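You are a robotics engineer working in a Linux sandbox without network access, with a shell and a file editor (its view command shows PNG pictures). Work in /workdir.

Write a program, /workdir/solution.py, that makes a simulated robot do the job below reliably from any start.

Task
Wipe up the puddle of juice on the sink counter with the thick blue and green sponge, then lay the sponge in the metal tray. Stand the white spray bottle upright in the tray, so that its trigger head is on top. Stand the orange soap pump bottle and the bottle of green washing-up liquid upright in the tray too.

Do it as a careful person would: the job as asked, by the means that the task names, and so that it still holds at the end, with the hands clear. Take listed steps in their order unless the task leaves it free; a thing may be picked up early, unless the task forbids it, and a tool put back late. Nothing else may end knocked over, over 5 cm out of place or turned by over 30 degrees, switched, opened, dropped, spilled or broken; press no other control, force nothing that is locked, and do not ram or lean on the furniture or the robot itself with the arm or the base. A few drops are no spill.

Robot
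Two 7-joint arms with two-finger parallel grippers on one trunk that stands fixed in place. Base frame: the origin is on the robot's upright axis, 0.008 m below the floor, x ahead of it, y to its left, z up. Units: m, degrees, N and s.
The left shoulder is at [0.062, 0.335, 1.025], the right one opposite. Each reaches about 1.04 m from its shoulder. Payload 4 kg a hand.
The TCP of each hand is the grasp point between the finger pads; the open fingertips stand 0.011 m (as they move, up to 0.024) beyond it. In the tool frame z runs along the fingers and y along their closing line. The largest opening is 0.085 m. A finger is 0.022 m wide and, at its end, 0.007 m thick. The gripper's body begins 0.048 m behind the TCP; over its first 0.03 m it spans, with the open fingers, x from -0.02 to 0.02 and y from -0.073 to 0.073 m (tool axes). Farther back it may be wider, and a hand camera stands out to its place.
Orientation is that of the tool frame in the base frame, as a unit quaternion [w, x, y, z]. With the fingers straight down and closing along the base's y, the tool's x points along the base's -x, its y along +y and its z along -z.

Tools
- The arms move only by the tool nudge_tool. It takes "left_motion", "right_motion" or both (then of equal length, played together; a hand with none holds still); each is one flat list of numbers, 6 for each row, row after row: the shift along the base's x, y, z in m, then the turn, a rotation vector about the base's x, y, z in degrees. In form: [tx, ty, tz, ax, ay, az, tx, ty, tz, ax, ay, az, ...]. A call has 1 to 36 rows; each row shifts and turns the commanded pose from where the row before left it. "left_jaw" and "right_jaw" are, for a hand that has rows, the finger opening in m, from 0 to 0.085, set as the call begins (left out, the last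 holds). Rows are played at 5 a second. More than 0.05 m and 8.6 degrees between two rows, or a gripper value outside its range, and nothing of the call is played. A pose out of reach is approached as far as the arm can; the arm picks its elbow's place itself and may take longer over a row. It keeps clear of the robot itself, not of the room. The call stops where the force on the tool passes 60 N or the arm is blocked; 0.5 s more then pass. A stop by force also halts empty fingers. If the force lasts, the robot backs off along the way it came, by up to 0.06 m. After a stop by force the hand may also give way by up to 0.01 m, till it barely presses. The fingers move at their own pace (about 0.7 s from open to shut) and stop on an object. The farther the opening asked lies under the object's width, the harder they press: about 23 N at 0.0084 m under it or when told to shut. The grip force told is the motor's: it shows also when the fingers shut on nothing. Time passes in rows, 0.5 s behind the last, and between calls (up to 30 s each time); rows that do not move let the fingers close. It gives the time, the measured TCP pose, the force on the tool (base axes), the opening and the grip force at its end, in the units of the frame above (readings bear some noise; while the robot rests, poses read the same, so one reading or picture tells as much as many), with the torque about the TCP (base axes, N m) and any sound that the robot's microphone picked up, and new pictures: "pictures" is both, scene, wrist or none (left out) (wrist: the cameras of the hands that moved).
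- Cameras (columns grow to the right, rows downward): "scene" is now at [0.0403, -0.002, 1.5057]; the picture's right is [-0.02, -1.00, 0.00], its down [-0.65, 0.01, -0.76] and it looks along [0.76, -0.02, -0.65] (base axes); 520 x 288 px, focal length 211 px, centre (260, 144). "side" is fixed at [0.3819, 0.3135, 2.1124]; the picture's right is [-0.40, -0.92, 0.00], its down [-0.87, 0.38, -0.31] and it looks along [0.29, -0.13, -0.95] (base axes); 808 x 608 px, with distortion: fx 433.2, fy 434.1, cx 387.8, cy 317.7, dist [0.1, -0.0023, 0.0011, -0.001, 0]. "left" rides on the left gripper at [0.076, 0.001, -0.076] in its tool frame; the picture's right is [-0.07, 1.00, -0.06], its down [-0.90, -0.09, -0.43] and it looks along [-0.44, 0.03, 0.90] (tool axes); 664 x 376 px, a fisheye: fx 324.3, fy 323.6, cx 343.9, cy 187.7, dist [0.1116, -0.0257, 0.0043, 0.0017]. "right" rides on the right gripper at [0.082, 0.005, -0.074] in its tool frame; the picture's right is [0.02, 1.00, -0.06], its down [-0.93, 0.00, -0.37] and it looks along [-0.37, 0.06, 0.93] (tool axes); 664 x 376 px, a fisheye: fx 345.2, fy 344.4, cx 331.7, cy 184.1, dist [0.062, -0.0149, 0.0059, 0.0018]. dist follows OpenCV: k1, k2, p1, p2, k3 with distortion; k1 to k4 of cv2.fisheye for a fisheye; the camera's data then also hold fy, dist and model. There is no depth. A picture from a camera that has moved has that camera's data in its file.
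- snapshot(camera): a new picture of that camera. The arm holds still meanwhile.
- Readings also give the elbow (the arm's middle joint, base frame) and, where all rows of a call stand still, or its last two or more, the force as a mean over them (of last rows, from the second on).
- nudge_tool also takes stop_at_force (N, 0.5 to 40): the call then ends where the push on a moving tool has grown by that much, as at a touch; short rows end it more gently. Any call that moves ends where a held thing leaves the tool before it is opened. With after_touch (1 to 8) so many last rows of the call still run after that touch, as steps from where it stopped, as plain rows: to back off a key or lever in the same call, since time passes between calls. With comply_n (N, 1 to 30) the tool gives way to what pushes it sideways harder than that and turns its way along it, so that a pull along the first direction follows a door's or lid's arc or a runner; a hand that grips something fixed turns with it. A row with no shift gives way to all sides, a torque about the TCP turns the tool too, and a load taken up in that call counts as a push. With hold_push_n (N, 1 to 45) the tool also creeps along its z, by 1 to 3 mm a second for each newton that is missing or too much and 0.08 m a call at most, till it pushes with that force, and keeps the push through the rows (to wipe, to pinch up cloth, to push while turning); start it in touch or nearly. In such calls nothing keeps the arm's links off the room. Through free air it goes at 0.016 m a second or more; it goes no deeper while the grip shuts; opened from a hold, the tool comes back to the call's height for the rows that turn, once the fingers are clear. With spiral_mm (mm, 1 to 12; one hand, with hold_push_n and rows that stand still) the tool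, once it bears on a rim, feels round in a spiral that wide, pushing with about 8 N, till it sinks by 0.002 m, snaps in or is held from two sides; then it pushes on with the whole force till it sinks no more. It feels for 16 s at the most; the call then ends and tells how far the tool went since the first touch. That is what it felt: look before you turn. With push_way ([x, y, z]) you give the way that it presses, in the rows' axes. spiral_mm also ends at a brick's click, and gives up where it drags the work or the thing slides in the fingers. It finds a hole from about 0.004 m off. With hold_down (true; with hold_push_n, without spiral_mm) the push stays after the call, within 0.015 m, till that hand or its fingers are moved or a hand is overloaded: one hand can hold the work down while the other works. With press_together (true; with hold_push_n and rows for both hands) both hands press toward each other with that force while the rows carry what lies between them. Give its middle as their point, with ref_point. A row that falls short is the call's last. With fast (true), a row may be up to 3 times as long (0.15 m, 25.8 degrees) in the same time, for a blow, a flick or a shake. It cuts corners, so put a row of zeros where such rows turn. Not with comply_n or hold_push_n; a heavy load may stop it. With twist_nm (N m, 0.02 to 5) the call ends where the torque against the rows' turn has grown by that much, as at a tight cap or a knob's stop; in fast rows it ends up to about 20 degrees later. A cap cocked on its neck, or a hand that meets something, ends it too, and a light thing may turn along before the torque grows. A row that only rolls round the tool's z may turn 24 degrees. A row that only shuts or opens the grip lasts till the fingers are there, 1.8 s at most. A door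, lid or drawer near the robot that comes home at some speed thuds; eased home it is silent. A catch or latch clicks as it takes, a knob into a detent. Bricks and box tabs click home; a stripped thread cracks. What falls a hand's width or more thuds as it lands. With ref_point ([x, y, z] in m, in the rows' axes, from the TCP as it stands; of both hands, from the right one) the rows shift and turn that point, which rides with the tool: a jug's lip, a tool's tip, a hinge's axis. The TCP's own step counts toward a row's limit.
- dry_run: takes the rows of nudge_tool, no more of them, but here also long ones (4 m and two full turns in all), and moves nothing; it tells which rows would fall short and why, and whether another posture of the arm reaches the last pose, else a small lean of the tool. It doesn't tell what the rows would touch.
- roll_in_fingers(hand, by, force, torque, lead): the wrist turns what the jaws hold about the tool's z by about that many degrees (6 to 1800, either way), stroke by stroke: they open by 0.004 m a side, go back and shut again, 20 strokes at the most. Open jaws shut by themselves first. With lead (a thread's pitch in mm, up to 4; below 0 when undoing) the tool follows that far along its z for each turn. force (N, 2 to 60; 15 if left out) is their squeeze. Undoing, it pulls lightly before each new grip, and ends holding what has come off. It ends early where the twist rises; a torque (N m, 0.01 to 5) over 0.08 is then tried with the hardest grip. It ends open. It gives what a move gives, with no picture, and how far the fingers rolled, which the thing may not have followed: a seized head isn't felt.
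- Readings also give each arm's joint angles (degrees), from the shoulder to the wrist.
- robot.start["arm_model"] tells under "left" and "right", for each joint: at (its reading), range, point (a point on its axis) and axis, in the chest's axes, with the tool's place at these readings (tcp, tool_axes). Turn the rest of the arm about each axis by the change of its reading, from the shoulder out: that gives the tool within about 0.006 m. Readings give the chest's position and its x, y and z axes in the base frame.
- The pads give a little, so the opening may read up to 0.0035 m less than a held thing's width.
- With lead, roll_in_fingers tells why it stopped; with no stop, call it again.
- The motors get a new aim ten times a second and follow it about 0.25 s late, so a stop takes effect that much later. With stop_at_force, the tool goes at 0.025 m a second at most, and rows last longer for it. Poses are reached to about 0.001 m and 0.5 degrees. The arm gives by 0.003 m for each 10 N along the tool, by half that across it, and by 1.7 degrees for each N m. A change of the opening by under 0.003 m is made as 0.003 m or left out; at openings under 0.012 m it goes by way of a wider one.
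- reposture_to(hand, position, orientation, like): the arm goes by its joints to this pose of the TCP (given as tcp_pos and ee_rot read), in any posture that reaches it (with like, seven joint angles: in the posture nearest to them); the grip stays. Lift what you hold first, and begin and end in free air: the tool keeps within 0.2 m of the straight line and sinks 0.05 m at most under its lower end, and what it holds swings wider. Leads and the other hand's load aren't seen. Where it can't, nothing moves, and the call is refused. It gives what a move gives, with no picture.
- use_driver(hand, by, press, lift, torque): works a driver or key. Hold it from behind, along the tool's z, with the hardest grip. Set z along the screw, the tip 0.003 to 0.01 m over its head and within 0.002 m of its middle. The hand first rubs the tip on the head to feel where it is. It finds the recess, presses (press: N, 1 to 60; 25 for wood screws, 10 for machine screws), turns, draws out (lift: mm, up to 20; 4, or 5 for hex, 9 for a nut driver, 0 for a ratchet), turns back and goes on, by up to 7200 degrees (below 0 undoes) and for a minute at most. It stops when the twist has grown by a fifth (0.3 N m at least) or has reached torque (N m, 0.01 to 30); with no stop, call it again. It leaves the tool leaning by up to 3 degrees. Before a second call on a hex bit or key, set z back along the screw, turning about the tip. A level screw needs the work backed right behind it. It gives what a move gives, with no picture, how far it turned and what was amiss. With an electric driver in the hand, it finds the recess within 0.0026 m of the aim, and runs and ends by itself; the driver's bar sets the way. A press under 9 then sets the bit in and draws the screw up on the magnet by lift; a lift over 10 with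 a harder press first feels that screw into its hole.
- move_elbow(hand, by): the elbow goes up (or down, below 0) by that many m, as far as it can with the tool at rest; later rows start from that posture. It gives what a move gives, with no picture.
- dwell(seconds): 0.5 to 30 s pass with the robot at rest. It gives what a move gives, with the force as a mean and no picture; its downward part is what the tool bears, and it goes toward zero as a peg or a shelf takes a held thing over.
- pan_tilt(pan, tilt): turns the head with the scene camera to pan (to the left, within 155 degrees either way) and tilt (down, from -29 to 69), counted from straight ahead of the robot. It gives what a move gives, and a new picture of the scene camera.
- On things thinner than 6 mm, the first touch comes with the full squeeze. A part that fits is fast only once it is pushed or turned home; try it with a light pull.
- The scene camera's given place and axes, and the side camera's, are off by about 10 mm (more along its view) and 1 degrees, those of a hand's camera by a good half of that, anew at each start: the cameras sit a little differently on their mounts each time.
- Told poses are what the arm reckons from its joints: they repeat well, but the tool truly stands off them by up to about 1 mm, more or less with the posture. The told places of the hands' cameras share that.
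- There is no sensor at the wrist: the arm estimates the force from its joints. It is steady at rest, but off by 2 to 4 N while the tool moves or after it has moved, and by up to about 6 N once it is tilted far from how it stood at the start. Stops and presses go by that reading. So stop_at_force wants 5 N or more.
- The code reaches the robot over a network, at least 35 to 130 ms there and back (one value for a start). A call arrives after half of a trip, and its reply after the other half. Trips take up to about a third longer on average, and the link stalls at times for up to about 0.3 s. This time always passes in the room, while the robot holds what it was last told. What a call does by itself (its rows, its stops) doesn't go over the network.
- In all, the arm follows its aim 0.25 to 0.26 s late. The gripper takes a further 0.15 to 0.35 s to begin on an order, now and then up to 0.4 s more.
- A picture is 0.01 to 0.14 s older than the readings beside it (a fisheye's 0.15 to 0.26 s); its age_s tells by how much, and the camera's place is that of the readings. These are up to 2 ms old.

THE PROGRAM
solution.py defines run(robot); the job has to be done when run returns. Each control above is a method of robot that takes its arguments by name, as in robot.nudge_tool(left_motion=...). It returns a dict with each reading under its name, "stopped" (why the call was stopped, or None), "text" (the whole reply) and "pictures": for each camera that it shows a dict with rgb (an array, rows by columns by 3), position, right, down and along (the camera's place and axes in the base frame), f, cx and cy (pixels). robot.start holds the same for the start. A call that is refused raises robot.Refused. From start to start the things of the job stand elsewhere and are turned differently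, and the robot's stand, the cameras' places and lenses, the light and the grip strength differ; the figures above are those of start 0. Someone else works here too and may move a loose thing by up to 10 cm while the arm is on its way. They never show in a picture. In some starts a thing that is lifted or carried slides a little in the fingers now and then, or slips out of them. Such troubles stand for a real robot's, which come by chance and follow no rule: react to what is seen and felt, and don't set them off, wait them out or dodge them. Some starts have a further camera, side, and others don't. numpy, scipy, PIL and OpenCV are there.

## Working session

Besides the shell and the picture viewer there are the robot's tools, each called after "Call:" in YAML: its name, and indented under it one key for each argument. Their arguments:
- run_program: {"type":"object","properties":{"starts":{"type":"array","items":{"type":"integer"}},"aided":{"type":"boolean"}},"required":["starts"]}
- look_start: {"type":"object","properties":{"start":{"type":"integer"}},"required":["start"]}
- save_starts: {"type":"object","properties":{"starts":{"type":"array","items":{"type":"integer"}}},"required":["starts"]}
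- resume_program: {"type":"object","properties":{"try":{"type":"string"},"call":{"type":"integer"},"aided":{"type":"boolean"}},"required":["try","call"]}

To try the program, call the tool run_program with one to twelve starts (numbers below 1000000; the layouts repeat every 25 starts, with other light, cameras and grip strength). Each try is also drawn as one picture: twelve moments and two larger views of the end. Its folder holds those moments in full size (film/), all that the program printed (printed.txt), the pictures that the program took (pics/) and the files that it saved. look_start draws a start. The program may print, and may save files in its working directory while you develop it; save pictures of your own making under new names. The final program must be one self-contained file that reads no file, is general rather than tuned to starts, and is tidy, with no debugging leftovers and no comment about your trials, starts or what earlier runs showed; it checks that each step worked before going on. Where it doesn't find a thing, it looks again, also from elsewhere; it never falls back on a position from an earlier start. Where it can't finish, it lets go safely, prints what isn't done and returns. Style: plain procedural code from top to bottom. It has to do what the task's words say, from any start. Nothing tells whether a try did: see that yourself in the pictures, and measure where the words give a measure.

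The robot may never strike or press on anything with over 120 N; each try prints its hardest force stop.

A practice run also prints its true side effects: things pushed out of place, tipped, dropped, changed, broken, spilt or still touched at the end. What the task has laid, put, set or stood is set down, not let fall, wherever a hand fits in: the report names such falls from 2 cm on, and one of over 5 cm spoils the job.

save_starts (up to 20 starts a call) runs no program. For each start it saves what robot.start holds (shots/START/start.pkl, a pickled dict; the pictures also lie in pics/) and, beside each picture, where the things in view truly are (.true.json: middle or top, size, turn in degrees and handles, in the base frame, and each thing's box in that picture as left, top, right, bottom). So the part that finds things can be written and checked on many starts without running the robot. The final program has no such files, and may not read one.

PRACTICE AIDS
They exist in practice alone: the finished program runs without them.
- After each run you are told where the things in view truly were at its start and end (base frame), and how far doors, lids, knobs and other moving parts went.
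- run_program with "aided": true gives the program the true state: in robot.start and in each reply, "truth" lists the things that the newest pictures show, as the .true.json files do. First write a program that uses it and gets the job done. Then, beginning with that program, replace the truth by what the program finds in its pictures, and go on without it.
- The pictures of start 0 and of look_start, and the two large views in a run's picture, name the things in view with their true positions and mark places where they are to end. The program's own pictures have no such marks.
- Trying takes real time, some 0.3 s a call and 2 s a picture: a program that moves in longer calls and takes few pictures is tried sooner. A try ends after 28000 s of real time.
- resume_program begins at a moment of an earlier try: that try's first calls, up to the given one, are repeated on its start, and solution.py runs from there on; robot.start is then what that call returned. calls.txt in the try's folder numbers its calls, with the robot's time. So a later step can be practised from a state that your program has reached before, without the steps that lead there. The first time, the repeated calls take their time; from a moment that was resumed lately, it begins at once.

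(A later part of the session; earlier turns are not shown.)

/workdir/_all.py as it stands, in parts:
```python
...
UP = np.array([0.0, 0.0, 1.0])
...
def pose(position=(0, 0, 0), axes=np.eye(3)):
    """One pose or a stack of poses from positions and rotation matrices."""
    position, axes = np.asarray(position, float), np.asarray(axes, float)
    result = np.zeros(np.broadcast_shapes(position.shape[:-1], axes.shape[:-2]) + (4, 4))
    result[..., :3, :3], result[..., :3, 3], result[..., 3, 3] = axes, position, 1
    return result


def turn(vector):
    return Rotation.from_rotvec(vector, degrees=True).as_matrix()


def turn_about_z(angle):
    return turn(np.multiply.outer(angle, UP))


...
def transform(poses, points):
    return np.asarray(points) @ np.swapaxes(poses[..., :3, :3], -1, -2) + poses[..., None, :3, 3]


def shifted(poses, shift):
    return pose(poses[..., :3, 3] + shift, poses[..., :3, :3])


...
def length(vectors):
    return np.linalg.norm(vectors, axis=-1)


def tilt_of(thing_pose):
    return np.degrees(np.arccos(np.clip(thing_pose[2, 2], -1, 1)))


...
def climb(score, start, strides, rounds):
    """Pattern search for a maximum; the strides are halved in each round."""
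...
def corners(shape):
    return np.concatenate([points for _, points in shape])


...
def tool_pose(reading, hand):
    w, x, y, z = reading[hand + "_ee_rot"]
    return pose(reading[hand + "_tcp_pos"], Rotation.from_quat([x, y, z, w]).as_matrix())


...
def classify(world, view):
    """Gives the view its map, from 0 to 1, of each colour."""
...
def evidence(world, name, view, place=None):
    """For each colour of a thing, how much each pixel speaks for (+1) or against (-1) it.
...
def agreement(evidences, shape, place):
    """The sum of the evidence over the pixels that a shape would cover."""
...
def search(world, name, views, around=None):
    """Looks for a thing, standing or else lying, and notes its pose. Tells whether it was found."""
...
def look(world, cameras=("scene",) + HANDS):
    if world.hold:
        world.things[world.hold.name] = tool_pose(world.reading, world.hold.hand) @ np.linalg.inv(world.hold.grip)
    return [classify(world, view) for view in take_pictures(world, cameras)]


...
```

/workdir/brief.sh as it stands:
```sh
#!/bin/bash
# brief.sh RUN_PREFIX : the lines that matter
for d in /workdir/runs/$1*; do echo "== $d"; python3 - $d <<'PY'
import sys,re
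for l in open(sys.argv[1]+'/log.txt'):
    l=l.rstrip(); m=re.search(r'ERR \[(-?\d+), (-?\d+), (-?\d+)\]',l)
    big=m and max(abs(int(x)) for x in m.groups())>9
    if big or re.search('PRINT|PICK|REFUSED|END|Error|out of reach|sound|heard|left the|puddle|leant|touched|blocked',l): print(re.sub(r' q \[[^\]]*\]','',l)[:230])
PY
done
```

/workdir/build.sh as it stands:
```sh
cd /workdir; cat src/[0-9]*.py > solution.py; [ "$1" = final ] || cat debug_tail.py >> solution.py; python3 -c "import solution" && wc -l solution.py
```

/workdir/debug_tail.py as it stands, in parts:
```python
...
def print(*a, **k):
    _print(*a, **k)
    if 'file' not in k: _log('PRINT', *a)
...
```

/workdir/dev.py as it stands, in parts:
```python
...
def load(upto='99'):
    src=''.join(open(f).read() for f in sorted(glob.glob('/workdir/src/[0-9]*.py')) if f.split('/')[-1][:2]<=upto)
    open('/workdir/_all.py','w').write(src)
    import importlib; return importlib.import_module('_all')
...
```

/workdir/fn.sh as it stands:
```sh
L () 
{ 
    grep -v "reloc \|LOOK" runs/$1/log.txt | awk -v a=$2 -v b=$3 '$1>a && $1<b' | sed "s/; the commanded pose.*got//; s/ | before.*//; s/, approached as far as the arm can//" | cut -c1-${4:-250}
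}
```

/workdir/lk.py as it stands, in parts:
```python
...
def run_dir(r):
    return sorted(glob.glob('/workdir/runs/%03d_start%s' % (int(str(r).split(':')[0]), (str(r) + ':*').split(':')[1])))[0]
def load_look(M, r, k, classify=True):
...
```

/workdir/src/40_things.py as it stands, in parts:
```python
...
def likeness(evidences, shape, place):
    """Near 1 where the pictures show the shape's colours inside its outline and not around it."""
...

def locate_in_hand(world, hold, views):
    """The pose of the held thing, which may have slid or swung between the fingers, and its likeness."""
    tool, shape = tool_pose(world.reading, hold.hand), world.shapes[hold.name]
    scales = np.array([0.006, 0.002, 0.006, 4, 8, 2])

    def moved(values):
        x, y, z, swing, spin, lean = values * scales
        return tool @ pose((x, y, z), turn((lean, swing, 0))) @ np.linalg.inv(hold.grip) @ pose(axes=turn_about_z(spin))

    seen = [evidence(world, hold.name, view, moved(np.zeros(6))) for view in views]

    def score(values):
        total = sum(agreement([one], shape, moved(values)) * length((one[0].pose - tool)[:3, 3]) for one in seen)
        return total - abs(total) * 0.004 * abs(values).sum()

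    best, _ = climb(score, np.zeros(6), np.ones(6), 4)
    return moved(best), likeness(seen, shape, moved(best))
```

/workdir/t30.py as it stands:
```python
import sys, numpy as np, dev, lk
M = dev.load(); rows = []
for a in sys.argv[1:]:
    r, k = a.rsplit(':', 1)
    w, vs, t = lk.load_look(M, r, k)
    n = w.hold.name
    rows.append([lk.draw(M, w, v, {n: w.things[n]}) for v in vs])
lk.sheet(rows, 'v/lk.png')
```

View /workdir/v/lk.png

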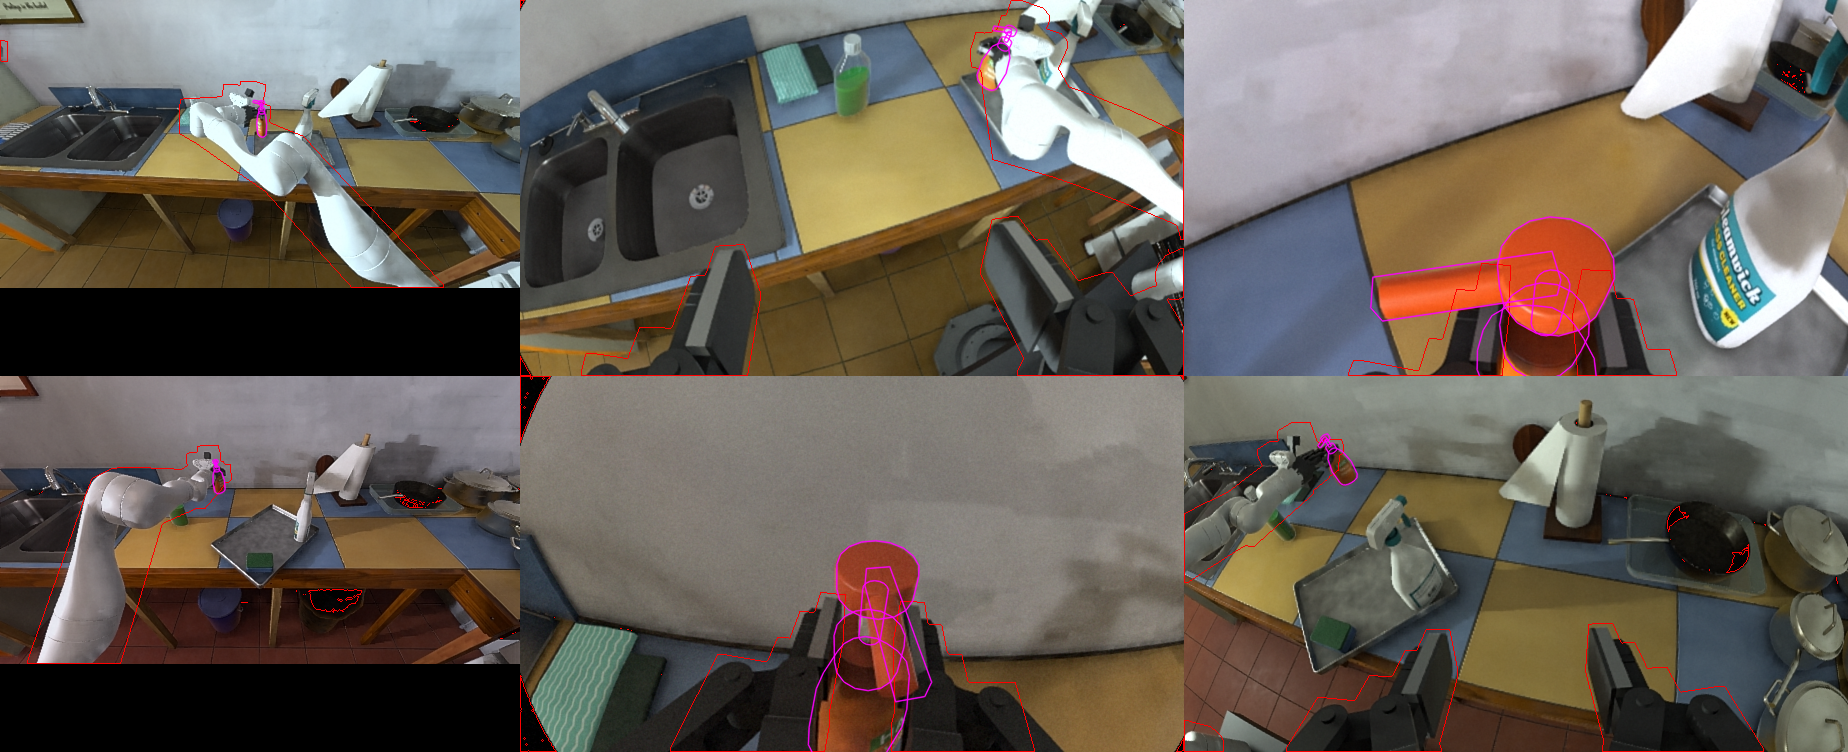

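```bash
cd /workdir && cat > t28.py <<'E'
import sys, glob, pickle, re, copy, numpy as np, dev, lk
M = dev.load(); from _all import *
MID = {M.SPRAY: (0.003, 0, 0.135), M.SOAP: (0, 0, 0.069), M.LIQUID: (0, 0, 0.1015), M.SPONGE: (0, 0, 0.016)}
def err(n, p, t): return (M.transform(p, [MID[n]])[0] - t[n]['centre']) * 1000
def variant(power, prices, up):
    def f(world, hold, seen):
        tool, shape = tool_pose(world.reading, hold.hand), world.shapes[hold.name]
        before = tool @ np.linalg.inv(hold.grip)
        def moved(values):
            x, y, z, swing, spin, lean = values
            return tool @ pose((x, y, z), turn((lean, swing, 0))) @ np.linalg.inv(hold.grip) @ pose(axes=turn_about_z(spin))
        ws = [length(transform(before, corners(shape)) - one[0].pose[:3, 3]).min() ** power for one in seen]
        def score(values):
            total = sum(agreement([one], shape, moved(values)) * w for one, w in zip(seen, ws))
            return total - abs(total) * (abs(values) @ prices + up * max(tool[2, :3] @ values[:3], 0))
        return moved(climb(score, np.zeros(6), (0.006, 0.002, 0.006, 4, 8, 2), 4)[0])
    return f
exec(open('variants.py').read())
out = []
for r in sys.argv[2:]:
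    d = lk.run_dir(r); first = {}
    for f in sorted(glob.glob(d + '/look*.pkl')):
        k = int(re.search(r'look(\d+)', f).group(1))
        w, vs, t = lk.load_look(M, r, k, False)
        if not getattr(w, 'hold', None): first = {}; continue
        n = w.hold.name
        g, k0 = first.setdefault(n, (w.hold.grip, k))
        if n == M.SPONGE and k % 5 or k > k0 + 2 or (t[n].get('tilt') or 0) > 2: continue
        vs = [M.classify(w, v) for v in vs]
        tool = M.tool_pose(w.reading, w.hold.hand); p = tool @ np.linalg.inv(g)
        row = dict(r=r, k=k, n=n[:5])
        seen = [M.evidence(w, n, v, p) for v in vs]
        for tag, p0 in (('still', p), ('slid', shifted(p, 0.012 * UP)), ('swung', tool @ pose(axes=turn((0, 12 * (-1) ** k, 0))) @ np.linalg.inv(g))):
            w.hold.grip = np.linalg.inv(p0) @ tool
            for name, fn in V.items():
                q = fn(w, w.hold, seen); row[tag, name] = (err(n, q, t), tilt_of(q))
        out.append(row)
pickle.dump(out, open('v/t28_%s.pkl' % sys.argv[1], 'wb'))
E
cat > variants.py <<'E'
P0 = np.array([0.67, 2, 0.67, 0.001, 0.0005, 0.002]); P1 = np.array([1, 5, 1, 0.005, 0.0005, 0.015]); P2 = np.array([2, 8, 2, 0.01, 0.001, 0.03])
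V = {'p1 P0': variant(1, P0, 0), 'p1 P1': variant(1, P1, 10), 'p1.5 P1': variant(1.5, P1, 10), 'p2 P1': variant(2, P1, 10), 'p1.5 P2': variant(1.5, P2, 20), 'p2 P0': variant(2, P0, 10)}
E
cat > t29.py <<'E'
import pickle, numpy as np
rows = pickle.load(open('v/t28_a.pkl','rb')) + pickle.load(open('v/t28_b.pkl','rb'))
N = np.linalg.norm; f = lambda e: '%4.1f %4.1f %4.1f' % tuple(np.percentile(e,(50,90,100)))
for n in ('spong','spray','soap ','washi'):
    R = [r for r in rows if r['n']==n]; print(n, len(R))
    for v in [k[1] for k in R[0] if k[0]=='still']:
        print('  %-9s' % v, ' | '.join('%s e %s tilt %s' % (tag, f([N(r[tag,v][0]) for r in R]), f([r[tag,v][1] for r in R])) for tag in ('still','slid','swung')))
E
time (python3 t28.py a 14:12 14:3 13:7 12:1 12:10 12:11 & python3 t28.py b 14:4 14:7 12:12 12:6 12:7 12:8 12:9; wait); python3 t29.py
```

```text
spong 12
  p1 P0     still e  4.7  5.7  6.1 tilt  2.2  6.4 12.5 | slid e  8.1 11.3 11.6 tilt  6.6 14.5 15.7 | swung e  5.2  6.2  9.9 tilt  5.0 11.7 14.5
  p1 P1     still e  4.0  4.9  4.9 tilt  4.0 11.7 18.9 | slid e  4.7  7.2  7.9 tilt  3.9 10.3 15.4 | swung e  4.1  5.5  6.1 tilt  6.8 11.6 13.0
  p1.5 P1   still e  3.9  5.3  6.4 tilt  4.8 11.7 19.4 | slid e  7.2 11.4 12.0 tilt  3.2 11.8 16.4 | swung e  4.7  6.5  9.2 tilt  6.3 11.6 13.0
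  p2 P1     still e  5.3  7.8  8.8 tilt  5.4 11.0 17.6 | slid e  7.9 12.0 12.5 tilt  3.3  5.7 15.8 | swung e  5.4  6.9  8.4 tilt  3.9 10.0 11.4
  p1.5 P2   still e  4.1  5.2  5.4 tilt  5.3 11.7 19.9 | slid e  5.6  8.7 12.5 tilt  5.3 11.7 14.4 | swung e  4.4  5.8  6.2 tilt  7.3 11.6 13.0
  p2 P0     still e  5.3  7.1  8.9 tilt  4.5 15.7 19.6 | slid e  9.6 12.4 12.9 tilt  4.3  8.1 13.7 | swung e  4.2  7.1  8.7 tilt  5.2  9.0 13.5
spray 41
  p1 P0     still e  3.1  4.7 27.9 tilt  1.0  2.6  9.5 | slid e  4.0  9.7 27.9 tilt  0.8  2.7 11.1 | swung e  3.8  9.9 28.7 tilt  1.0  3.6 13.9
  p1 P1     still e  3.0  5.4  6.0 tilt  0.6  2.5  3.2 | slid e  3.6 11.2 20.5 tilt  0.5  2.8  5.5 | swung e  3.0  8.3 28.7 tilt  1.3  3.3 13.9
  p1.5 P1   still e  3.0  4.9  5.8 tilt  0.5  2.1  3.6 | slid e  3.4  7.5 17.6 tilt  0.4  2.6  3.2 | swung e  2.8  4.7  6.7 tilt  1.0  3.1  4.0
  p2 P1     still e  3.1  5.4  6.4 tilt  0.6  2.1  2.6 | slid e  3.4  5.9 11.3 tilt  0.4  2.3  3.2 | swung e  3.3  6.4  8.2 tilt  1.4  3.9  6.2
  p1.5 P2   still e  2.8  4.9  8.0 tilt  0.4  2.3  5.5 | slid e  3.3  8.1 15.2 tilt  0.4  2.7  6.0 | swung e  3.0  6.7  9.3 tilt  1.4  3.3  6.1
  p2 P0     still e  3.2  5.4  9.9 tilt  0.8  1.9  2.6 | slid e  3.6  7.0 11.6 tilt  0.9  2.0  3.8 | swung e  3.5  6.4 10.7 tilt  1.7  4.1  7.0
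soap  28
  p1 P0     still e  2.9  5.8 18.5 tilt  0.7  2.2 10.9 | slid e  3.6  7.1  9.9 tilt  1.4  2.9  5.9 | swung e  3.7  9.3 10.7 tilt  1.4  4.1  5.6
  p1 P1     still e  2.8  5.8 12.7 tilt  0.7  2.7  5.3 | slid e  3.0  7.7  9.9 tilt  0.8  4.3  5.9 | swung e  3.7 11.8 16.3 tilt  1.6  5.9 10.2
  p1.5 P1   still e  3.2  5.3 10.7 tilt  0.6  3.8  6.4 | slid e  3.1  5.4 20.3 tilt  0.8  4.3 11.9 | swung e  3.3 10.9 14.0 tilt  1.8  6.5  7.2
  p2 P1     still e  3.1  6.2 10.2 tilt  0.5  3.3  5.1 | slid e  3.2  5.9  7.7 tilt  0.9  3.4  5.4 | swung e  5.5  9.7 16.4 tilt  3.5  6.4  7.7
  p1.5 P2   still e  2.6  4.6 10.3 tilt  0.5  2.8  5.1 | slid e  2.9  8.4  9.8 tilt  0.5  4.2  5.9 | swung e  3.2  9.9 11.2 tilt  2.0  6.4  7.6
  p2 P0     still e  3.3  7.2 17.9 tilt  1.0  3.3 16.3 | slid e  3.9  7.0  9.7 tilt  1.1  3.8  8.3 | swung e  5.3 12.2 53.5 tilt  2.8  8.2 33.6
washi 29
  p1 P0     still e  2.8  5.3  6.6 tilt  1.2  2.1  3.6 | slid e  3.3  8.3 10.3 tilt  1.5  2.8  3.3 | swung e  2.9  5.7  8.7 tilt  1.3  2.7  3.6
  p1 P1     still e  3.4  5.4  6.4 tilt  1.0  1.8  2.7 | slid e  2.9  6.0 10.6 tilt  0.9  1.7  2.7 | swung e  3.5  5.4 10.5 tilt  1.4  2.8  4.3
  p1.5 P1   still e  3.0  5.0  6.6 tilt  1.0  1.8  2.2 | slid e  2.9  4.6 10.5 tilt  0.9  1.7  2.6 | swung e  3.2  5.7 11.3 tilt  1.3  4.8  8.2
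  p2 P1     still e  3.1  5.5  6.6 tilt  1.0  1.8  2.5 | slid e  3.1  5.5 11.2 tilt  0.9  2.3  3.0 | swung e  3.8  7.2 15.0 tilt  4.0  8.2  8.9
  p1.5 P2   still e  3.6  5.0  6.6 tilt  0.7  1.7  2.6 | slid e  2.8  4.6 10.1 tilt  0.9  1.8  2.6 | swung e  3.3  5.6 11.9 tilt  1.8  4.9  8.2
  p2 P0     still e  3.1  6.1  6.8 tilt  1.3  2.2  4.3 | slid e  3.2  5.7 13.9 tilt  1.2  2.8  4.3 | swung e  4.4  8.4 17.0 tilt  2.3  6.7  8.9
real	1m46.808s
user	2m49.889s
sys	0m0.212s
```

```bash
cd /workdir && python3 - <<'E'
p='src/40_things.py'; s=open(p).read()
i=s.index('def locate_in_hand')
s=s[:i]+'''def locate_in_hand(world, hold, views):
    """The pose of the held thing, which may have slid down or swung between the fingers, and its
    likeness. Each change has to earn its price in evidence."""
    tool, shape, before = tool_pose(world.reading, hold.hand), world.shapes[hold.name], world.things[hold.name]
    seen = [evidence(world, hold.name, view, before) for view in views]
    weights = [length(transform(before, corners(shape)) - view.pose[:3, 3]).min() ** 1.5 for view in views]

    def moved(values):
        x, y, z, swing, spin, lean = values
        return tool @ pose((x, y, z), turn((lean, swing, 0))) @ np.linalg.inv(hold.grip) @ pose(axes=turn_about_z(spin))

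    def score(values):
        total = np.dot([agreement([one], shape, moved(values)) for one in seen], weights)
        price = abs(values) @ (2, 8, 2, 0.01, 0.001, 0.03) + 20 * max(tool[2, :3] @ values[:3], 0)
        return total - abs(total) * price

    best, _ = climb(score, np.zeros(6), (0.006, 0.002, 0.006, 4, 8, 2), 4)
    return moved(best), likeness(seen, shape, moved(best))
'''
open(p,'w').write(s)
E
bash build.sh
```

```text
1515 solution.py
```

Call:
run_program:
  starts: [13,14,15,16,17,18,19,37]
  aided: true

```text
start 13: the program ran to its end; ended at 246 s after 174 calls; force stops 0; side effects: none; picture: runs/015_start13/film.png
truly, at the start (base frame, m): sponge middle [0.751, 0.532, 0.944]; baking tray middle [0.648, -0.133, 0.941], turned -175.0 degrees; spray bottle middle [0.67, -0.457, 1.063], turned -35.0 degrees; hand soap bottle middle [0.958, 0.265, 0.997], turned 144.0 degrees; washing-up liquid bottle middle [0.754, 0.389, 1.029], turned -27.0 degrees; spray bottle trigger middle [0.64, -0.436, 1.153], turned to -0.0 degrees (shut 0.0, open 20.0)
truly, at the end (base frame, m): sponge middle [0.535, -0.1, 0.949]; baking tray middle [0.648, -0.133, 0.941], turned -175.0 degrees; spray bottle middle [0.541, -0.22, 1.068], turned 4.0 degrees; hand soap bottle middle [0.778, -0.201, 1.001], turned 123.0 degrees; washing-up liquid bottle middle [0.755, -0.049, 1.034], turned -32.0 degrees; spray bottle trigger middle [0.505, -0.223, 1.158], turned to -0.0 degrees (shut 0.0, open 20.0)
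truly, parts that move: spray bottle trigger turns from 0 (shut) to 20 (open) degrees: -0 at the start, -0 to -0 on the way, -0 at the end; hand soap pump slides from 0 (shut) to 12 (open) mm: -0 at the start, -0 to -0 on the way, -0 at the end; swivel spout turns from -74 (shut) to 0 (open) degrees: 0 at the start, 0 to 0 on the way, 0 at the end; hanging paper towel turns from 0 (shut) to 50 (open) degrees: -0 at the start, -0 to -0 on the way, -0 at the end
Done.

start 14: the program ran to its end; ended at 251 s after 178 calls; force stops 0; side effects: none; picture: runs/015_start14/film.png
truly, at the start (base frame, m): sponge middle [0.589, 0.591, 0.929]; baking tray middle [0.724, -0.007, 0.926], turned 83.0 degrees; spray bottle middle [0.469, -0.593, 1.048], turned 101.0 degrees; hand soap bottle middle [0.921, -0.18, 0.982], turned -106.0 degrees; washing-up liquid bottle middle [0.835, 0.465, 1.014], turned 35.0 degrees
truly, at the end (base frame, m): sponge middle [0.668, 0.111, 0.933]; baking tray middle [0.724, -0.007, 0.926], turned 83.0 degrees; spray bottle middle [0.647, -0.134, 1.052], turned 158.0 degrees; hand soap bottle middle [0.794, -0.152, 0.986], turned -85.0 degrees; washing-up liquid bottle middle [0.817, 0.11, 1.019], turned 52.0 degrees
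truly, parts that move: spray bottle trigger turns from 0 (shut) to 20 (open) degrees: -0 at the start, -0 to -0 on the way, -0 at the end; hand soap pump slides from 0 (shut) to 12 (open) mm: -0 at the start, -0 to -0 on the way, -0 at the end; hanging paper towel turns from 0 (shut) to 50 (open) degrees: -0 at the start, -0 to -0 on the way, -0 at the end
Done.

start 15: the program ran to its end; ended at 252 s after 174 calls; force stops 0; side effects: none; picture: runs/015_start15/film.png
truly, at the start (base frame, m): sponge middle [0.733, 0.344, 0.932]; baking tray middle [0.724, -0.095, 0.928], turned 99.0 degrees; spray bottle middle [0.62, -0.502, 1.051], turned 162.0 degrees; hand soap bottle middle [0.936, 0.129, 0.985], turned -3.0 degrees; washing-up liquid bottle middle [0.833, 0.24, 1.017], turned -1.0 degrees
truly, at the end (base frame, m): sponge middle [0.648, -0.016, 0.936]; baking tray middle [0.724, -0.095, 0.928], turned 99.0 degrees; spray bottle middle [0.687, -0.22, 1.055], turned 159.0 degrees; hand soap bottle middle [0.77, 0.038, 0.989], turned -30.0 degrees; washing-up liquid bottle middle [0.806, -0.185, 1.021], turned -46.0 degrees
truly, parts that move: spray bottle trigger turns from 0 (shut) to 20 (open) degrees: -0 at the start, -0 to -0 on the way, -0 at the end; hand soap pump slides from 0 (shut) to 12 (open) mm: -0 at the start, -0 to -0 on the way, -0 at the end; hanging paper towel turns from 0 (shut) to 50 (open) degrees: -0 at the start, -0 to -0 on the way, -0 at the end
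Done.

start 16: the program ran to its end; ended at 272 s after 189 calls; force stops 0; side effects: none; picture: runs/015_start16/film.png
truly, at the start (base frame, m): sponge middle [0.672, 0.561, 0.934]; baking tray middle [0.717, 0.083, 0.93], turned -49.0 degrees; spray bottle middle [0.833, -0.344, 1.052], turned -46.0 degrees; hand soap bottle middle [1.0, 0.045, 0.986], turned 3.0 degrees; washing-up liquid bottle middle [0.934, 0.381, 1.019], turned 154.0 degrees; spray bottle trigger middle [0.808, -0.317, 1.142], turned to -0.0 degrees (shut 0.0, open 20.0)
truly, at the end (base frame, m): sponge middle [0.611, 0.11, 0.937]; baking tray middle [0.717, 0.083, 0.929], turned -49.0 degrees; spray bottle middle [0.728, -0.041, 1.056], turned -22.0 degrees; hand soap bottle middle [0.866, 0.024, 0.99], turned -37.0 degrees; washing-up liquid bottle middle [0.703, 0.215, 1.023], turned 131.0 degrees
truly, parts that move: spray bottle trigger turns from 0 (shut) to 20 (open) degrees: -0 at the start, -0 to -0 on the way, -0 at the end; hand soap pump slides from 0 (shut) to 12 (open) mm: -0 at the start, -0 to -0 on the way, -0 at the end; hanging paper towel turns from 0 (shut) to 50 (open) degrees: -0 at the start, -0 to -0 on the way, -0 at the end
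Trouble: the soap bottle doesn't come to rest
Done.

start 17: the program ran to its end; ended at 227 s after 168 calls; force stops 0; side effects: none; picture: runs/015_start17/film.png
truly, at the start (base frame, m): sponge middle [0.487, 0.543, 0.935]; baking tray middle [0.615, 0.153, 0.932], turned 4.0 degrees; spray bottle middle [0.717, -0.254, 1.054], turned -100.0 degrees; hand soap bottle middle [0.907, -0.07, 0.988], turned 145.0 degrees; washing-up liquid bottle middle [0.804, 0.394, 1.021], turned -93.0 degrees; spray bottle trigger middle [0.723, -0.218, 1.144], turned to -0.0 degrees (shut 0.0, open 20.0)
truly, at the end (base frame, m): sponge middle [0.506, 0.196, 0.94]; baking tray middle [0.615, 0.153, 0.932], turned 4.0 degrees; spray bottle middle [0.741, 0.11, 1.058], turned -85.0 degrees; hand soap bottle middle [0.497, 0.071, 0.993], turned 141.0 degrees; washing-up liquid bottle middle [0.715, 0.233, 1.025], turned -159.0 degrees
truly, parts that move: spray bottle trigger turns from 0 (shut) to 20 (open) degrees: -0 at the start, -0 to -0 on the way, -0 at the end; hanging paper towel turns from 0 (shut) to 50 (open) degrees: -0 at the start, -0 to -0 on the way, -0 at the end; hand soap pump slides from 0 (shut) to 12 (open) mm: -0 at the start, -0 to -0 on the way, -0 at the end
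Done.

start 18: the program ran to its end; ended at 238 s after 170 calls; force stops 0; side effects: none; picture: runs/015_start18/film.png
truly, at the start (base frame, m): sponge middle [0.349, 0.735, 0.937]; baking tray middle [0.534, 0.382, 0.933], turned 133.0 degrees; spray bottle middle [0.815, 0.014, 1.055], turned 21.0 degrees; hand soap bottle middle [0.522, 0.67, 0.989], turned 13.0 degrees; washing-up liquid bottle middle [0.642, 0.788, 1.022], turned -9.0 degrees; hand soap pump middle [0.52, 0.665, 1.085], slid to -0.0 (shut 0.0, open 0.012)
truly, at the end (base frame, m): sponge middle [0.41, 0.411, 0.941]; baking tray middle [0.534, 0.382, 0.933], turned 133.0 degrees; spray bottle middle [0.577, 0.239, 1.059], turned 25.0 degrees; hand soap bottle middle [0.687, 0.333, 0.994], turned -23.0 degrees; washing-up liquid bottle middle [0.505, 0.52, 1.026], turned -71.0 degrees; washing-up liquid cap middle [0.505, 0.52, 1.119], turned -71.0 degrees
truly, parts that move: hand soap pump slides from 0 (shut) to 12 (open) mm: -0 at the start, -0 to -0 on the way, -0 at the end; spray bottle trigger turns from 0 (shut) to 20 (open) degrees: -0 at the start, -0 to -0 on the way, -0 at the end; hanging paper towel turns from 0 (shut) to 50 (open) degrees: -0 at the start, -0 to -0 on the way, -0 at the end
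Done.

start 19: the program ran to its end; ended at 246 s after 170 calls; force stops 0; side effects: none; picture: runs/015_start19/film.png
truly, at the start (base frame, m): sponge middle [0.825, 0.433, 0.94]; baking tray middle [0.622, 0.131, 0.937], turned -10.0 degrees; spray bottle middle [0.47, -0.535, 1.059], turned -94.0 degrees; hand soap bottle middle [0.926, 0.213, 0.993], turned 4.0 degrees; washing-up liquid bottle middle [0.958, 0.322, 1.025], turned -18.0 degrees; spray bottle trigger middle [0.475, -0.498, 1.149], turned to -0.0 degrees (shut 0.0, open 20.0)
truly, at the end (base frame, m): sponge middle [0.522, 0.2, 0.945]; baking tray middle [0.622, 0.131, 0.937], turned -10.0 degrees; spray bottle middle [0.517, 0.067, 1.063], turned 5.0 degrees; hand soap bottle middle [0.73, 0.021, 0.997], turned -47.0 degrees; washing-up liquid bottle middle [0.75, 0.185, 1.029], turned -35.0 degrees
truly, parts that move: spray bottle trigger turns from 0 (shut) to 20 (open) degrees: -0 at the start, -0 to -0 on the way, -0 at the end; hand soap pump slides from 0 (shut) to 12 (open) mm: -0 at the start, -0 to -0 on the way, -0 at the end
Done.

start 37: the program ran to its end; ended at 245 s after 177 calls; force stops 0; side effects: none; picture: runs/015_start37/film.png
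truly, at the start (base frame, m): sponge middle [0.602, 0.441, 0.941]; baking tray middle [0.679, -0.156, 0.937], turned 89.0 degrees; spray bottle middle [0.574, -0.48, 1.06], turned 77.0 degrees; hand soap bottle middle [0.928, -0.084, 0.994], turned -135.0 degrees; washing-up liquid bottle middle [0.832, 0.293, 1.026], turned 105.0 degrees; spray bottle trigger middle [0.566, -0.515, 1.15], turned to -0.0 degrees (shut 0.0, open 20.0)
truly, at the end (base frame, m): sponge middle [0.623, -0.069, 0.945]; baking tray middle [0.679, -0.156, 0.937], turned 89.0 degrees; spray bottle middle [0.743, -0.251, 1.063], turned 106.0 degrees; hand soap bottle middle [0.604, -0.276, 0.998], turned -171.0 degrees; washing-up liquid bottle middle [0.752, -0.041, 1.03], turned 68.0 degrees
truly, parts that move: spray bottle trigger turns from 0 (shut) to 20 (open) degrees: -0 at the start, -0 to -0 on the way, -0 at the end; hand soap pump slides from 0 (shut) to 12 (open) mm: -0 at the start, -0 to -0 on the way, -0 at the end; hanging paper towel turns from 0 (shut) to 50 (open) degrees: -0 at the start, -0 to -0 on the way, -0 at the end
Done.
```

```bash
cd /workdir && sed -i "s/out of reach|sound/sound/" brief.sh && ./brief.sh 015 | grep -v "END\|Done"; . fn.sh; L 015_start16 160 215 200
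```

```text
== /workdir/runs/015_start13
  36.7   puddle ([0.613, 0.345, 0.923], 'q 0.90 tint 0.157')
  36.7 PICK sponge left az 0 pitch 60 h 0.031 skew 0 cost 1.4
  52.4   reloc True washin at [0.754, 0.399, 1.024] yaw -46 tilt 0 ERR [0, 10, -5] dyaw -19 truetilt 0
 105.8 PICK spray bottle right az 180 pitch 50 h 0.258 skew 0 cost 1.1
 145.8 PICK soap bottle left az -172 pitch 32 h 0.134 skew 0 cost 1.5
 187.4   find {'upset': True} washin at [0.795, 0.398, 0.949] yaw -122 tilt 90 ERR [41, 9, -80] dyaw 85 truetilt 0 q 0.01
 199.2 PICK washing-up liquid left az 30 pitch 35 h 0.195 skew 0 cost 1.1
== /workdir/runs/015_start14
  31.7   puddle ([0.689, 0.39, 0.912], 'q 0.90 tint 0.067')
  31.7 PICK sponge left az 180 pitch 60 h 0.031 skew 0 cost 1.1
 110.0 PICK spray bottle right az 0 pitch 50 h 0.258 skew 0 cost 1.9
 157.3 PICK soap bottle right az 143 pitch 20 h 0.133 skew 0 cost 1.7
 205.4 PICK washing-up liquid left az -15 pitch 35 h 0.195 skew 0 cost 1.3
== /workdir/runs/015_start15
  36.8   puddle ([0.628, 0.267, 0.915], 'q 0.88 tint 0.034')
  36.8 PICK sponge left az 0 pitch 60 h 0.031 skew 0 cost 0.8
  59.3   find  washin at [0.816, 0.253, 1.016] yaw 92 tilt 0 ERR [-17, 13, -1] dyaw -87 truetilt 0 q 0.60
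  59.3   find {'upset': True} washin at [0.816, 0.253, 1.016] yaw 92 tilt 0 ERR [-17, 13, -1] dyaw -87 truetilt 0 q 0.60
  59.3   reloc True washin at [0.816, 0.253, 1.016] yaw 92 tilt 0 ERR [-17, 13, -1] dyaw -87 truetilt 0
  65.0   reloc True soap b at [0.938, 0.139, 0.984] yaw 11 tilt 0 ERR [2, 10, -1] dyaw 14 truetilt 0
  65.0   find  washin at [0.835, 0.25, 1.016] yaw 12 tilt 0 ERR [2, 10, -1] dyaw 13 truetilt 0 q 0.61
  65.0   find {'upset': True} washin at [0.835, 0.25, 1.016] yaw 12 tilt 0 ERR [2, 10, -1] dyaw 13 truetilt 0 q 0.61
  65.0   reloc True washin at [0.835, 0.25, 1.016] yaw 12 tilt 0 ERR [2, 10, -1] dyaw 13 truetilt 0
 100.0 PICK spray bottle right az 0 pitch 50 h 0.258 skew 0 cost 0.8
 141.6 PICK washing-up liquid left az 0 pitch 22 h 0.193 skew 0 cost 1.8
 195.2 PICK soap bottle left az -22 pitch 20 h 0.133 skew 0 cost 1.2
 205.2   reloc True washin at [0.812, -0.175, 1.022] yaw -78 tilt 0 ERR [6, 10, 1] dyaw -32 truetilt 0
 217.4   reloc True washin at [0.813, -0.171, 1.022] yaw -72 tilt 0 ERR [7, 14, 1] dyaw -26 truetilt 0
== /workdir/runs/015_start16
  36.7   puddle ([0.63, 0.407, 0.916], 'q 0.77 tint 0.057')
  36.7 PICK sponge left az 0 pitch 60 h 0.031 skew 0 cost 1.4
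 100.8 PICK spray bottle right az 180 pitch 20 h 0.257 skew 0 cost 1.7
 147.0 PICK soap bottle left az -22 pitch 12 h 0.132 skew 0 cost 3.0
 172.3   find  spray  at [0.72, -0.024, 1.055] yaw -50 tilt 0 ERR [-8, 16, -1] dyaw -28 truetilt 0 q 0.33
 172.3   find {'upset': True} spray  at [0.719, -0.023, 1.055] yaw -50 tilt 0 ERR [-9, 17, -1] dyaw -28 truetilt 0 q 0.33
 191.1   INHAND soap b at [0.845, 0.058, 0.991] yaw -38 tilt 12 ERR [-9, 17, 0] dyaw 0 truetilt 2 q 0.48 | before  at [0.854, 0.042, 0.99] yaw -34 tilt 0 ERR [0, 1, -1] dyaw 4 truetilt 2
 205.1   INHAND soap b at [0.846, 0.053, 0.99] yaw -26 tilt 10 ERR [-10, 14, -1] dyaw 4 truetilt 2 q 0.49 | before  at [0.854, 0.042, 0.989] yaw -18 tilt 0 ERR [-2, 3, -2] dyaw 12 truetilt 2
 205.1   find  spray  at [0.722, -0.011, 1.055] yaw 71 tilt 0 ERR [-6, 30, -1] dyaw -87 truetilt 0 q 0.19
 205.1   find {'upset': True} spray  at [0.722, -0.011, 1.055] yaw 71 tilt 0 ERR [-6, 30, -1] dyaw -87 truetilt 0 q 0.19
 208.7   INHAND soap b at [0.847, 0.052, 1.033] yaw -26 tilt 9 ERR [-9, 13, -1] dyaw 4 truetilt 2 q 0.52 | before  at [0.845, 0.054, 1.033] yaw -26 tilt 10 ERR [-11, 15, -1] dyaw 4 truetilt 2
 214.4   INHAND soap b at [0.842, 0.067, 0.994] yaw -35 tilt 17 ERR [-20, 36, 1] dyaw 1 truetilt 10 q 0.36 | before  at [0.855, 0.044, 0.99] yaw -33 tilt 0 ERR [-7, 13, -3] dyaw 3 truetilt 10
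 214.4 PRINT Trouble: the soap bottle doesn't come to rest
 214.4   INHAND soap b at [0.842, 0.067, 0.995] yaw -37 tilt 17 ERR [-20, 36, 2] dyaw -1 truetilt 10 q 0.37 | before  at [0.842, 0.067, 0.994] yaw -35 tilt 17 ERR [-20, 36, 1] dyaw 1 truetilt 10
 229.3 PICK washing-up liquid left az 30 pitch 35 h 0.195 skew 0 cost 1.2
== /workdir/runs/015_start17
  30.6   puddle ([0.571, 0.407, 0.917], 'q 0.62 tint 0.082')
  30.6 PICK sponge left az 0 pitch 80 h 0.032 skew 0 cost 1.1
  88.9 PICK spray bottle right az -30 pitch 8 h 0.198 skew 0 cost 1.9
 134.8 PICK soap bottle right az -142 pitch 32 h 0.134 skew 0 cost 1.3
 186.5 PICK washing-up liquid left az -75 pitch 35 h 0.195 skew 0 cost 1.1
== /workdir/runs/015_start18
  37.2   puddle ([0.232, 0.662, 0.921], 'q 0.52 tint 0.002')
  37.2 PICK sponge left az 180 pitch 90 h 0.032 skew 0 cost 1.2
  50.2   reloc True tray at [0.53, 0.372, 0.933] yaw 134 tilt 0 ERR [-4, -10, 0] dyaw 0 truetilt 0
  52.3   reloc True tray at [0.53, 0.372, 0.933] yaw 134 tilt 0 ERR [-4, -10, 0] dyaw 0 truetilt 0
  58.8   reloc True tray at [0.53, 0.372, 0.933] yaw 134 tilt 0 ERR [-4, -10, 0] dyaw 0 truetilt 0
  63.5   reloc True tray at [0.53, 0.372, 0.933] yaw 134 tilt 0 ERR [-4, -10, 0] dyaw 0 truetilt 0
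  81.8   reloc True tray at [0.531, 0.372, 0.933] yaw 134 tilt 0 ERR [-3, -10, 0] dyaw 0 truetilt 0
  84.9   reloc True tray at [0.53, 0.372, 0.933] yaw 134 tilt 0 ERR [-4, -10, 0] dyaw 0 truetilt 0
  90.3   reloc True soap b at [0.516, 0.66, 0.99] yaw 46 tilt 0 ERR [-6, -10, 1] dyaw 32 truetilt 0
 100.3 PICK spray bottle right az 180 pitch 30 h 0.258 skew 0 cost 1.3
 149.9 PICK soap bottle left az -22 pitch 20 h 0.133 skew 0 cost 2.0
 158.4   reloc True tray at [0.53, 0.372, 0.933] yaw 134 tilt 0 ERR [-4, -10, 0] dyaw 0 truetilt 0
 160.7   reloc True tray at [0.53, 0.372, 0.933] yaw 134 tilt 0 ERR [-4, -10, 0] dyaw 0 truetilt 0
 167.6   reloc True tray at [0.531, 0.372, 0.933] yaw 134 tilt 0 ERR [-3, -10, 0] dyaw 0 truetilt 0
 178.0   reloc True tray at [0.53, 0.372, 0.933] yaw 134 tilt 0 ERR [-4, -10, 0] dyaw 0 truetilt 0
 183.2   reloc True tray at [0.53, 0.372, 0.933] yaw 134 tilt 0 ERR [-4, -10, 0] dyaw 0 truetilt 0
 193.7 PICK washing-up liquid left az 45 pitch 35 h 0.195 skew 0 cost 1.3
 200.6   reloc True tray at [0.53, 0.372, 0.933] yaw 134 tilt 0 ERR [-4, -10, 0] dyaw 0 truetilt 0
 202.5   reloc True tray at [0.53, 0.372, 0.933] yaw 134 tilt 0 ERR [-4, -10, 0] dyaw 0 truetilt 0
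 209.1   reloc True tray at [0.53, 0.372, 0.933] yaw 134 tilt 0 ERR [-4, -10, 0] dyaw 0 truetilt 0
 215.5   reloc True tray at [0.532, 0.372, 0.933] yaw 134 tilt 0 ERR [-2, -10, 0] dyaw 0 truetilt 0
 221.2   reloc True tray at [0.531, 0.372, 0.933] yaw 134 tilt 0 ERR [-3, -10, 0] dyaw 0 truetilt 0
 226.4   reloc True tray at [0.531, 0.371, 0.933] yaw 134 tilt 0 ERR [-3, -11, 0] dyaw 0 truetilt 0
== /workdir/runs/015_start19
  30.7   puddle ([0.672, 0.386, 0.922], 'q 0.75 tint 0.018')
  30.7 PICK sponge left az 0 pitch 60 h 0.031 skew 0 cost 1.0
  94.4 PICK spray bottle right az 180 pitch 50 h 0.258 skew 0 cost 2.9
 149.5 PICK soap bottle left az -7 pitch 12 h 0.132 skew 0 cost 1.6
 204.6 PICK washing-up liquid left az 15 pitch 22 h 0.193 skew 0 cost 1.1
== /workdir/runs/015_start37
  31.9   puddle ([0.672, 0.287, 0.923], 'q 0.88 tint 0.102')
  31.9 PICK sponge left az 0 pitch 60 h 0.031 skew 0 cost 0.9
  96.3 PICK spray bottle right az 30 pitch 8 h 0.198 skew 0 cost 2.5
 143.4 PICK soap bottle right az 128 pitch 20 h 0.133 skew 0 cost 2.4
 155.4   find  spray  at [0.598, -0.272, 1.062] yaw -76 tilt 0 ERR [-146, -21, -1] dyaw -2 truetilt 0 q 0.10
 155.4   find {'upset': True} spray  at [0.996, -0.543, 0.952] yaw -160 tilt 90 ERR [252, -292, -111] dyaw -86 truetilt 0 q 0.34
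 158.9   find  spray  at [0.772, -0.209, 1.062] yaw 1 tilt 0 ERR [28, 42, -1] dyaw 75 truetilt 0 q 0.01
 158.9   find {'upset': True} spray  at [0.968, -0.54, 0.952] yaw -170 tilt 90 ERR [224, -289, -111] dyaw 84 truetilt 0 q 0.27
 198.2 PICK washing-up liquid left az -105 pitch 50 h 0.196 skew 0 cost 1.6
 160.5 #104 nudge l 4  [0.9789, 0.0526, 1.0514] F [-3.6, 0.3, 0.9] w 0.0752 0.1 q [16, 60, -1, 51, -2, -10, 3]   
 162.3 #105 nudge l 5 {'stop_at_force': 12} [0.9973, 0.046, 1.0472] F [-0.1, 1.2, 0.8] w 0.0752 0.0 q [15, 64, -2, 44, -1, -6, 3]   
 163.9 #106 nudge l 1 {'left_jaw': 0.0} [0.9973, 0.0459, 1.0469] F [0.0, 1.1, 0.7] w 0.0252 32.7 q [15, 64, -2, 44, -1, -6, 3]   
 166.5 #107 nudge l 6  [0.9975, 0.0462, 1.0917] F [-1.3, -1.2, -1.8] w 0.0252 32.6 q [16, 61, -1, 41, -1, 0, 3]    T:soap [1.0, 0.045, 1.031] y3.0 t0
 166.5   INHAND soap b at [1.0, 0.046, 1.03] yaw 9 tilt 2 ERR [-1, 1, -1] dyaw 6 truetilt 0 q 0.65
 172.3 #111 nudge l 19  [0.8506, 0.0416, 1.0934] F [0.9, 0.8, -2.8] w 0.0252 33.1 q [-21, 67, -71, 72, 39, 0, 22]    T:soap [0.854, 0.037, 1.033] y-25.0 t2
 172.3   INHAND soap b at [0.853, 0.039, 1.031] yaw -18 tilt 0 ERR [-1, 2, -2] dyaw 7 truetilt 2 q 0.63
 172.3   find  spray  at [0.72, -0.024, 1.055] yaw -50 tilt 0 ERR [-8, 16, -1] dyaw -28 truetilt 0 q 0.33
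 172.3   find {'upset': True} spray  at [0.719, -0.023, 1.055] yaw -50 tilt 0 ERR [-9, 17, -1] dyaw -28 truetilt 0 q 0.33
 179.7 #115 move_ l 0 {'by': 0.3} [0.8505, 0.0411, 1.0935] F [-0.9, 1.1, -3.0] w 0.0252 33.4 q [-21, 67, -70, 72, 36, 0, 25]  [('left hand out of reach', 'row 1')] 
 185.3 #116 move_ l 0 {'by': 0.3} [0.8505, 0.0411, 1.0935] F [-0.9, 1.1, -2.9] w 0.0252 33.3 q [-21, 67, -70, 72, 36, 0, 25]  [('left hand out of reach', 'row 1')] 
 187.8 #117 nudge l 9  [0.8512, 0.0451, 1.0921] F [-2.4, 0.4, -3.0] w 0.0252 33.0 q [-19, 84, -100, 53, 39, 34, 51]    T:soap [0.854, 0.04, 1.032] y-41.0 t2
 191.1 #118 nudge l 17 {'stop_at_force': 6} [0.8518, 0.0455, 1.0522] F [-2.7, 1.5, 0.7] w 0.0252 32.4 q [-20, 87, -99, 54, 39, 33, 54] row 13 (left hand): FORCE   T:soap [0.854, 0.041, 0.991] y-38.0 t
 191.1   INHAND soap b at [0.845, 0.058, 0.991] yaw -38 tilt 12 ERR [-9, 17, 0] dyaw 0 truetilt 2 q 0.48
 197.1 #122 move_ l 0 {'by': 0.3} [0.8517, 0.0453, 1.0524] F [-3.0, 1.2, -2.9] w 0.0252 33.1 q [-4, 60, -14, 55, -82, 51, 113]  [('left hand out of reach', 'row 1')] 
 198.9 #123 nudge l 6  [0.8512, 0.0446, 1.0954] F [-2.1, 0.6, -3.7] w 0.0252 32.9 q [-3, 57, -13, 53, -80, 52, 107]    T:soap [0.854, 0.04, 1.034] y-38.0 t2
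 198.9   INHAND soap b at [0.852, 0.044, 1.032] yaw -26 tilt 1 ERR [-2, 3, -1] dyaw 12 truetilt 2 q 0.48
 201.6 #127 nudge l 7  [0.8529, 0.0438, 1.0932] F [-2.0, 0.2, -3.6] w 0.0252 32.8 q [-4, 53, -17, 64, -89, 41, 117]    T:soap [0.856, 0.039, 1.032] y-30.0 t2
 205.1 #128 nudge l 17 {'stop_at_force': 6} [0.8531, 0.0432, 1.0526] F [-3.9, -0.4, -0.9] w 0.0252 32.8 q [-4, 56, -18, 66, -93, 41, 125] row 14 (left hand): FORCE   T:soap [0.856, 0.039, 0.991] y-30.
 205.1   INHAND soap b at [0.846, 0.053, 0.99] yaw -26 tilt 10 ERR [-10, 14, -1] dyaw 4 truetilt 2 q 0.49
 205.1   find  spray  at [0.722, -0.011, 1.055] yaw 71 tilt 0 ERR [-6, 30, -1] dyaw -87 truetilt 0 q 0.19
 205.1   find {'upset': True} spray  at [0.722, -0.011, 1.055] yaw 71 tilt 0 ERR [-6, 30, -1] dyaw -87 truetilt 0 q 0.19
 208.7 #132 nudge l 6  [0.8525, 0.0437, 1.0958] F [-2.4, 0.3, -2.8] w 0.0252 33.5 q [-4, 53, -17, 64, -89, 41, 117]    T:soap [0.856, 0.039, 1.034] y-30.0 t2
 208.7   INHAND soap b at [0.847, 0.052, 1.033] yaw -26 tilt 9 ERR [-9, 13, -1] dyaw 4 truetilt 2 q 0.52
 211.3 #136 nudge l 7  [0.8554, 0.0427, 1.0943] F [-0.5, -0.6, -4.4] w 0.0252 32.6 q [-6, 61, -20, 57, -90, 51, 121]    T:soap [0.862, 0.03, 1.034] y-37.0 t11
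 214.4 #137 nudge l 17 {'stop_at_force': 6} [0.8549, 0.0436, 1.0535] F [-0.5, 3.1, 0.3] w 0.0252 32.9 q [-7, 64, -21, 58, -91, 52, 126] row 12 (left hand): FORCE   T:soap [0.862, 0.031, 0.993] y-36.0 
 214.4   INHAND soap b at [0.842, 0.067, 0.994] yaw -35 tilt 17 ERR [-20, 36, 1] dyaw 1 truetilt 10 q 0.36
 214.4 PRINT Trouble: the soap bottle doesn't come to rest
 214.4   INHAND soap b at [0.842, 0.067, 0.995] yaw -37 tilt 17 ERR [-20, 36, 2] dyaw -1 truetilt 10 q 0.37
```

```bash
cd /workdir && . fn.sh; L 015_start16 214.5 230 200; grep LOOK runs/015_start16/log.txt | awk '$1>190 && $1<200'; python3 t30.py 15:16:$(grep LOOK runs/015_start16/log.txt | awk '$1>191 && $1<192 {print $3}')
```

```text
 216.8 #144 move_ l 0 {'by': 0.3} [0.8549, 0.0431, 1.0535] F [-1.5, 1.0, 1.7] w 0.0252 32.8 q [-4, 63, -15, 58, -96, 55, 126]  [('left hand out of reach', 'row 1')] 
 218.4 #145 nudge l 24 {'stop_at_force': 8} [0.8549, 0.0417, 1.0536] F [-1.8, -0.5, 0.1] w 0.0252 32.9 q [-4, 63, -15, 58, -96, 55, 127] row 4 (left hand): FORCE  
 219.8 #146 nudge l 1 {'left_jaw': 0.0592} [0.8557, 0.0422, 1.0535] F [-2.8, -0.2, -0.6] w 0.0592 0.0 q [-4, 63, -15, 58, -96, 55, 126]    T:soap [0.867, 0.023, 0.991] y-37.0 t1
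 221.7 #147 nudge l 6  [0.8126, 0.116, 1.0556] F [-2.6, 1.7, -0.3] w 0.0592 0.0 q [-13, 58, -16, 70, -95, 61, 132]   
 225.8 #148 nudge l 15  [0.5547, 0.3745, 1.4265] F [-0.1, -0.7, 0.7] w 0.0592 0.1 q [-4, 4, 0, 45, 0, 84, 0]   
 229.3 #149 repos l 0  [0.3545, 0.5372, 1.4443] F [-1.2, -0.3, 0.1] w 0.0592 0.0 q [-25, -6, 43, 59, -47, 100, 53]   
 229.3   find  soap b at [0.867, 0.026, 0.989] yaw -34 tilt 0 ERR [1, 2, -1] dyaw 3 truetilt 0 q 0.68
 229.3 PICK washing-up liquid left az 30 pitch 35 h 0.195 skew 0 cost 1.2
 191.1 LOOK 21 
 198.9 LOOK 22 
```

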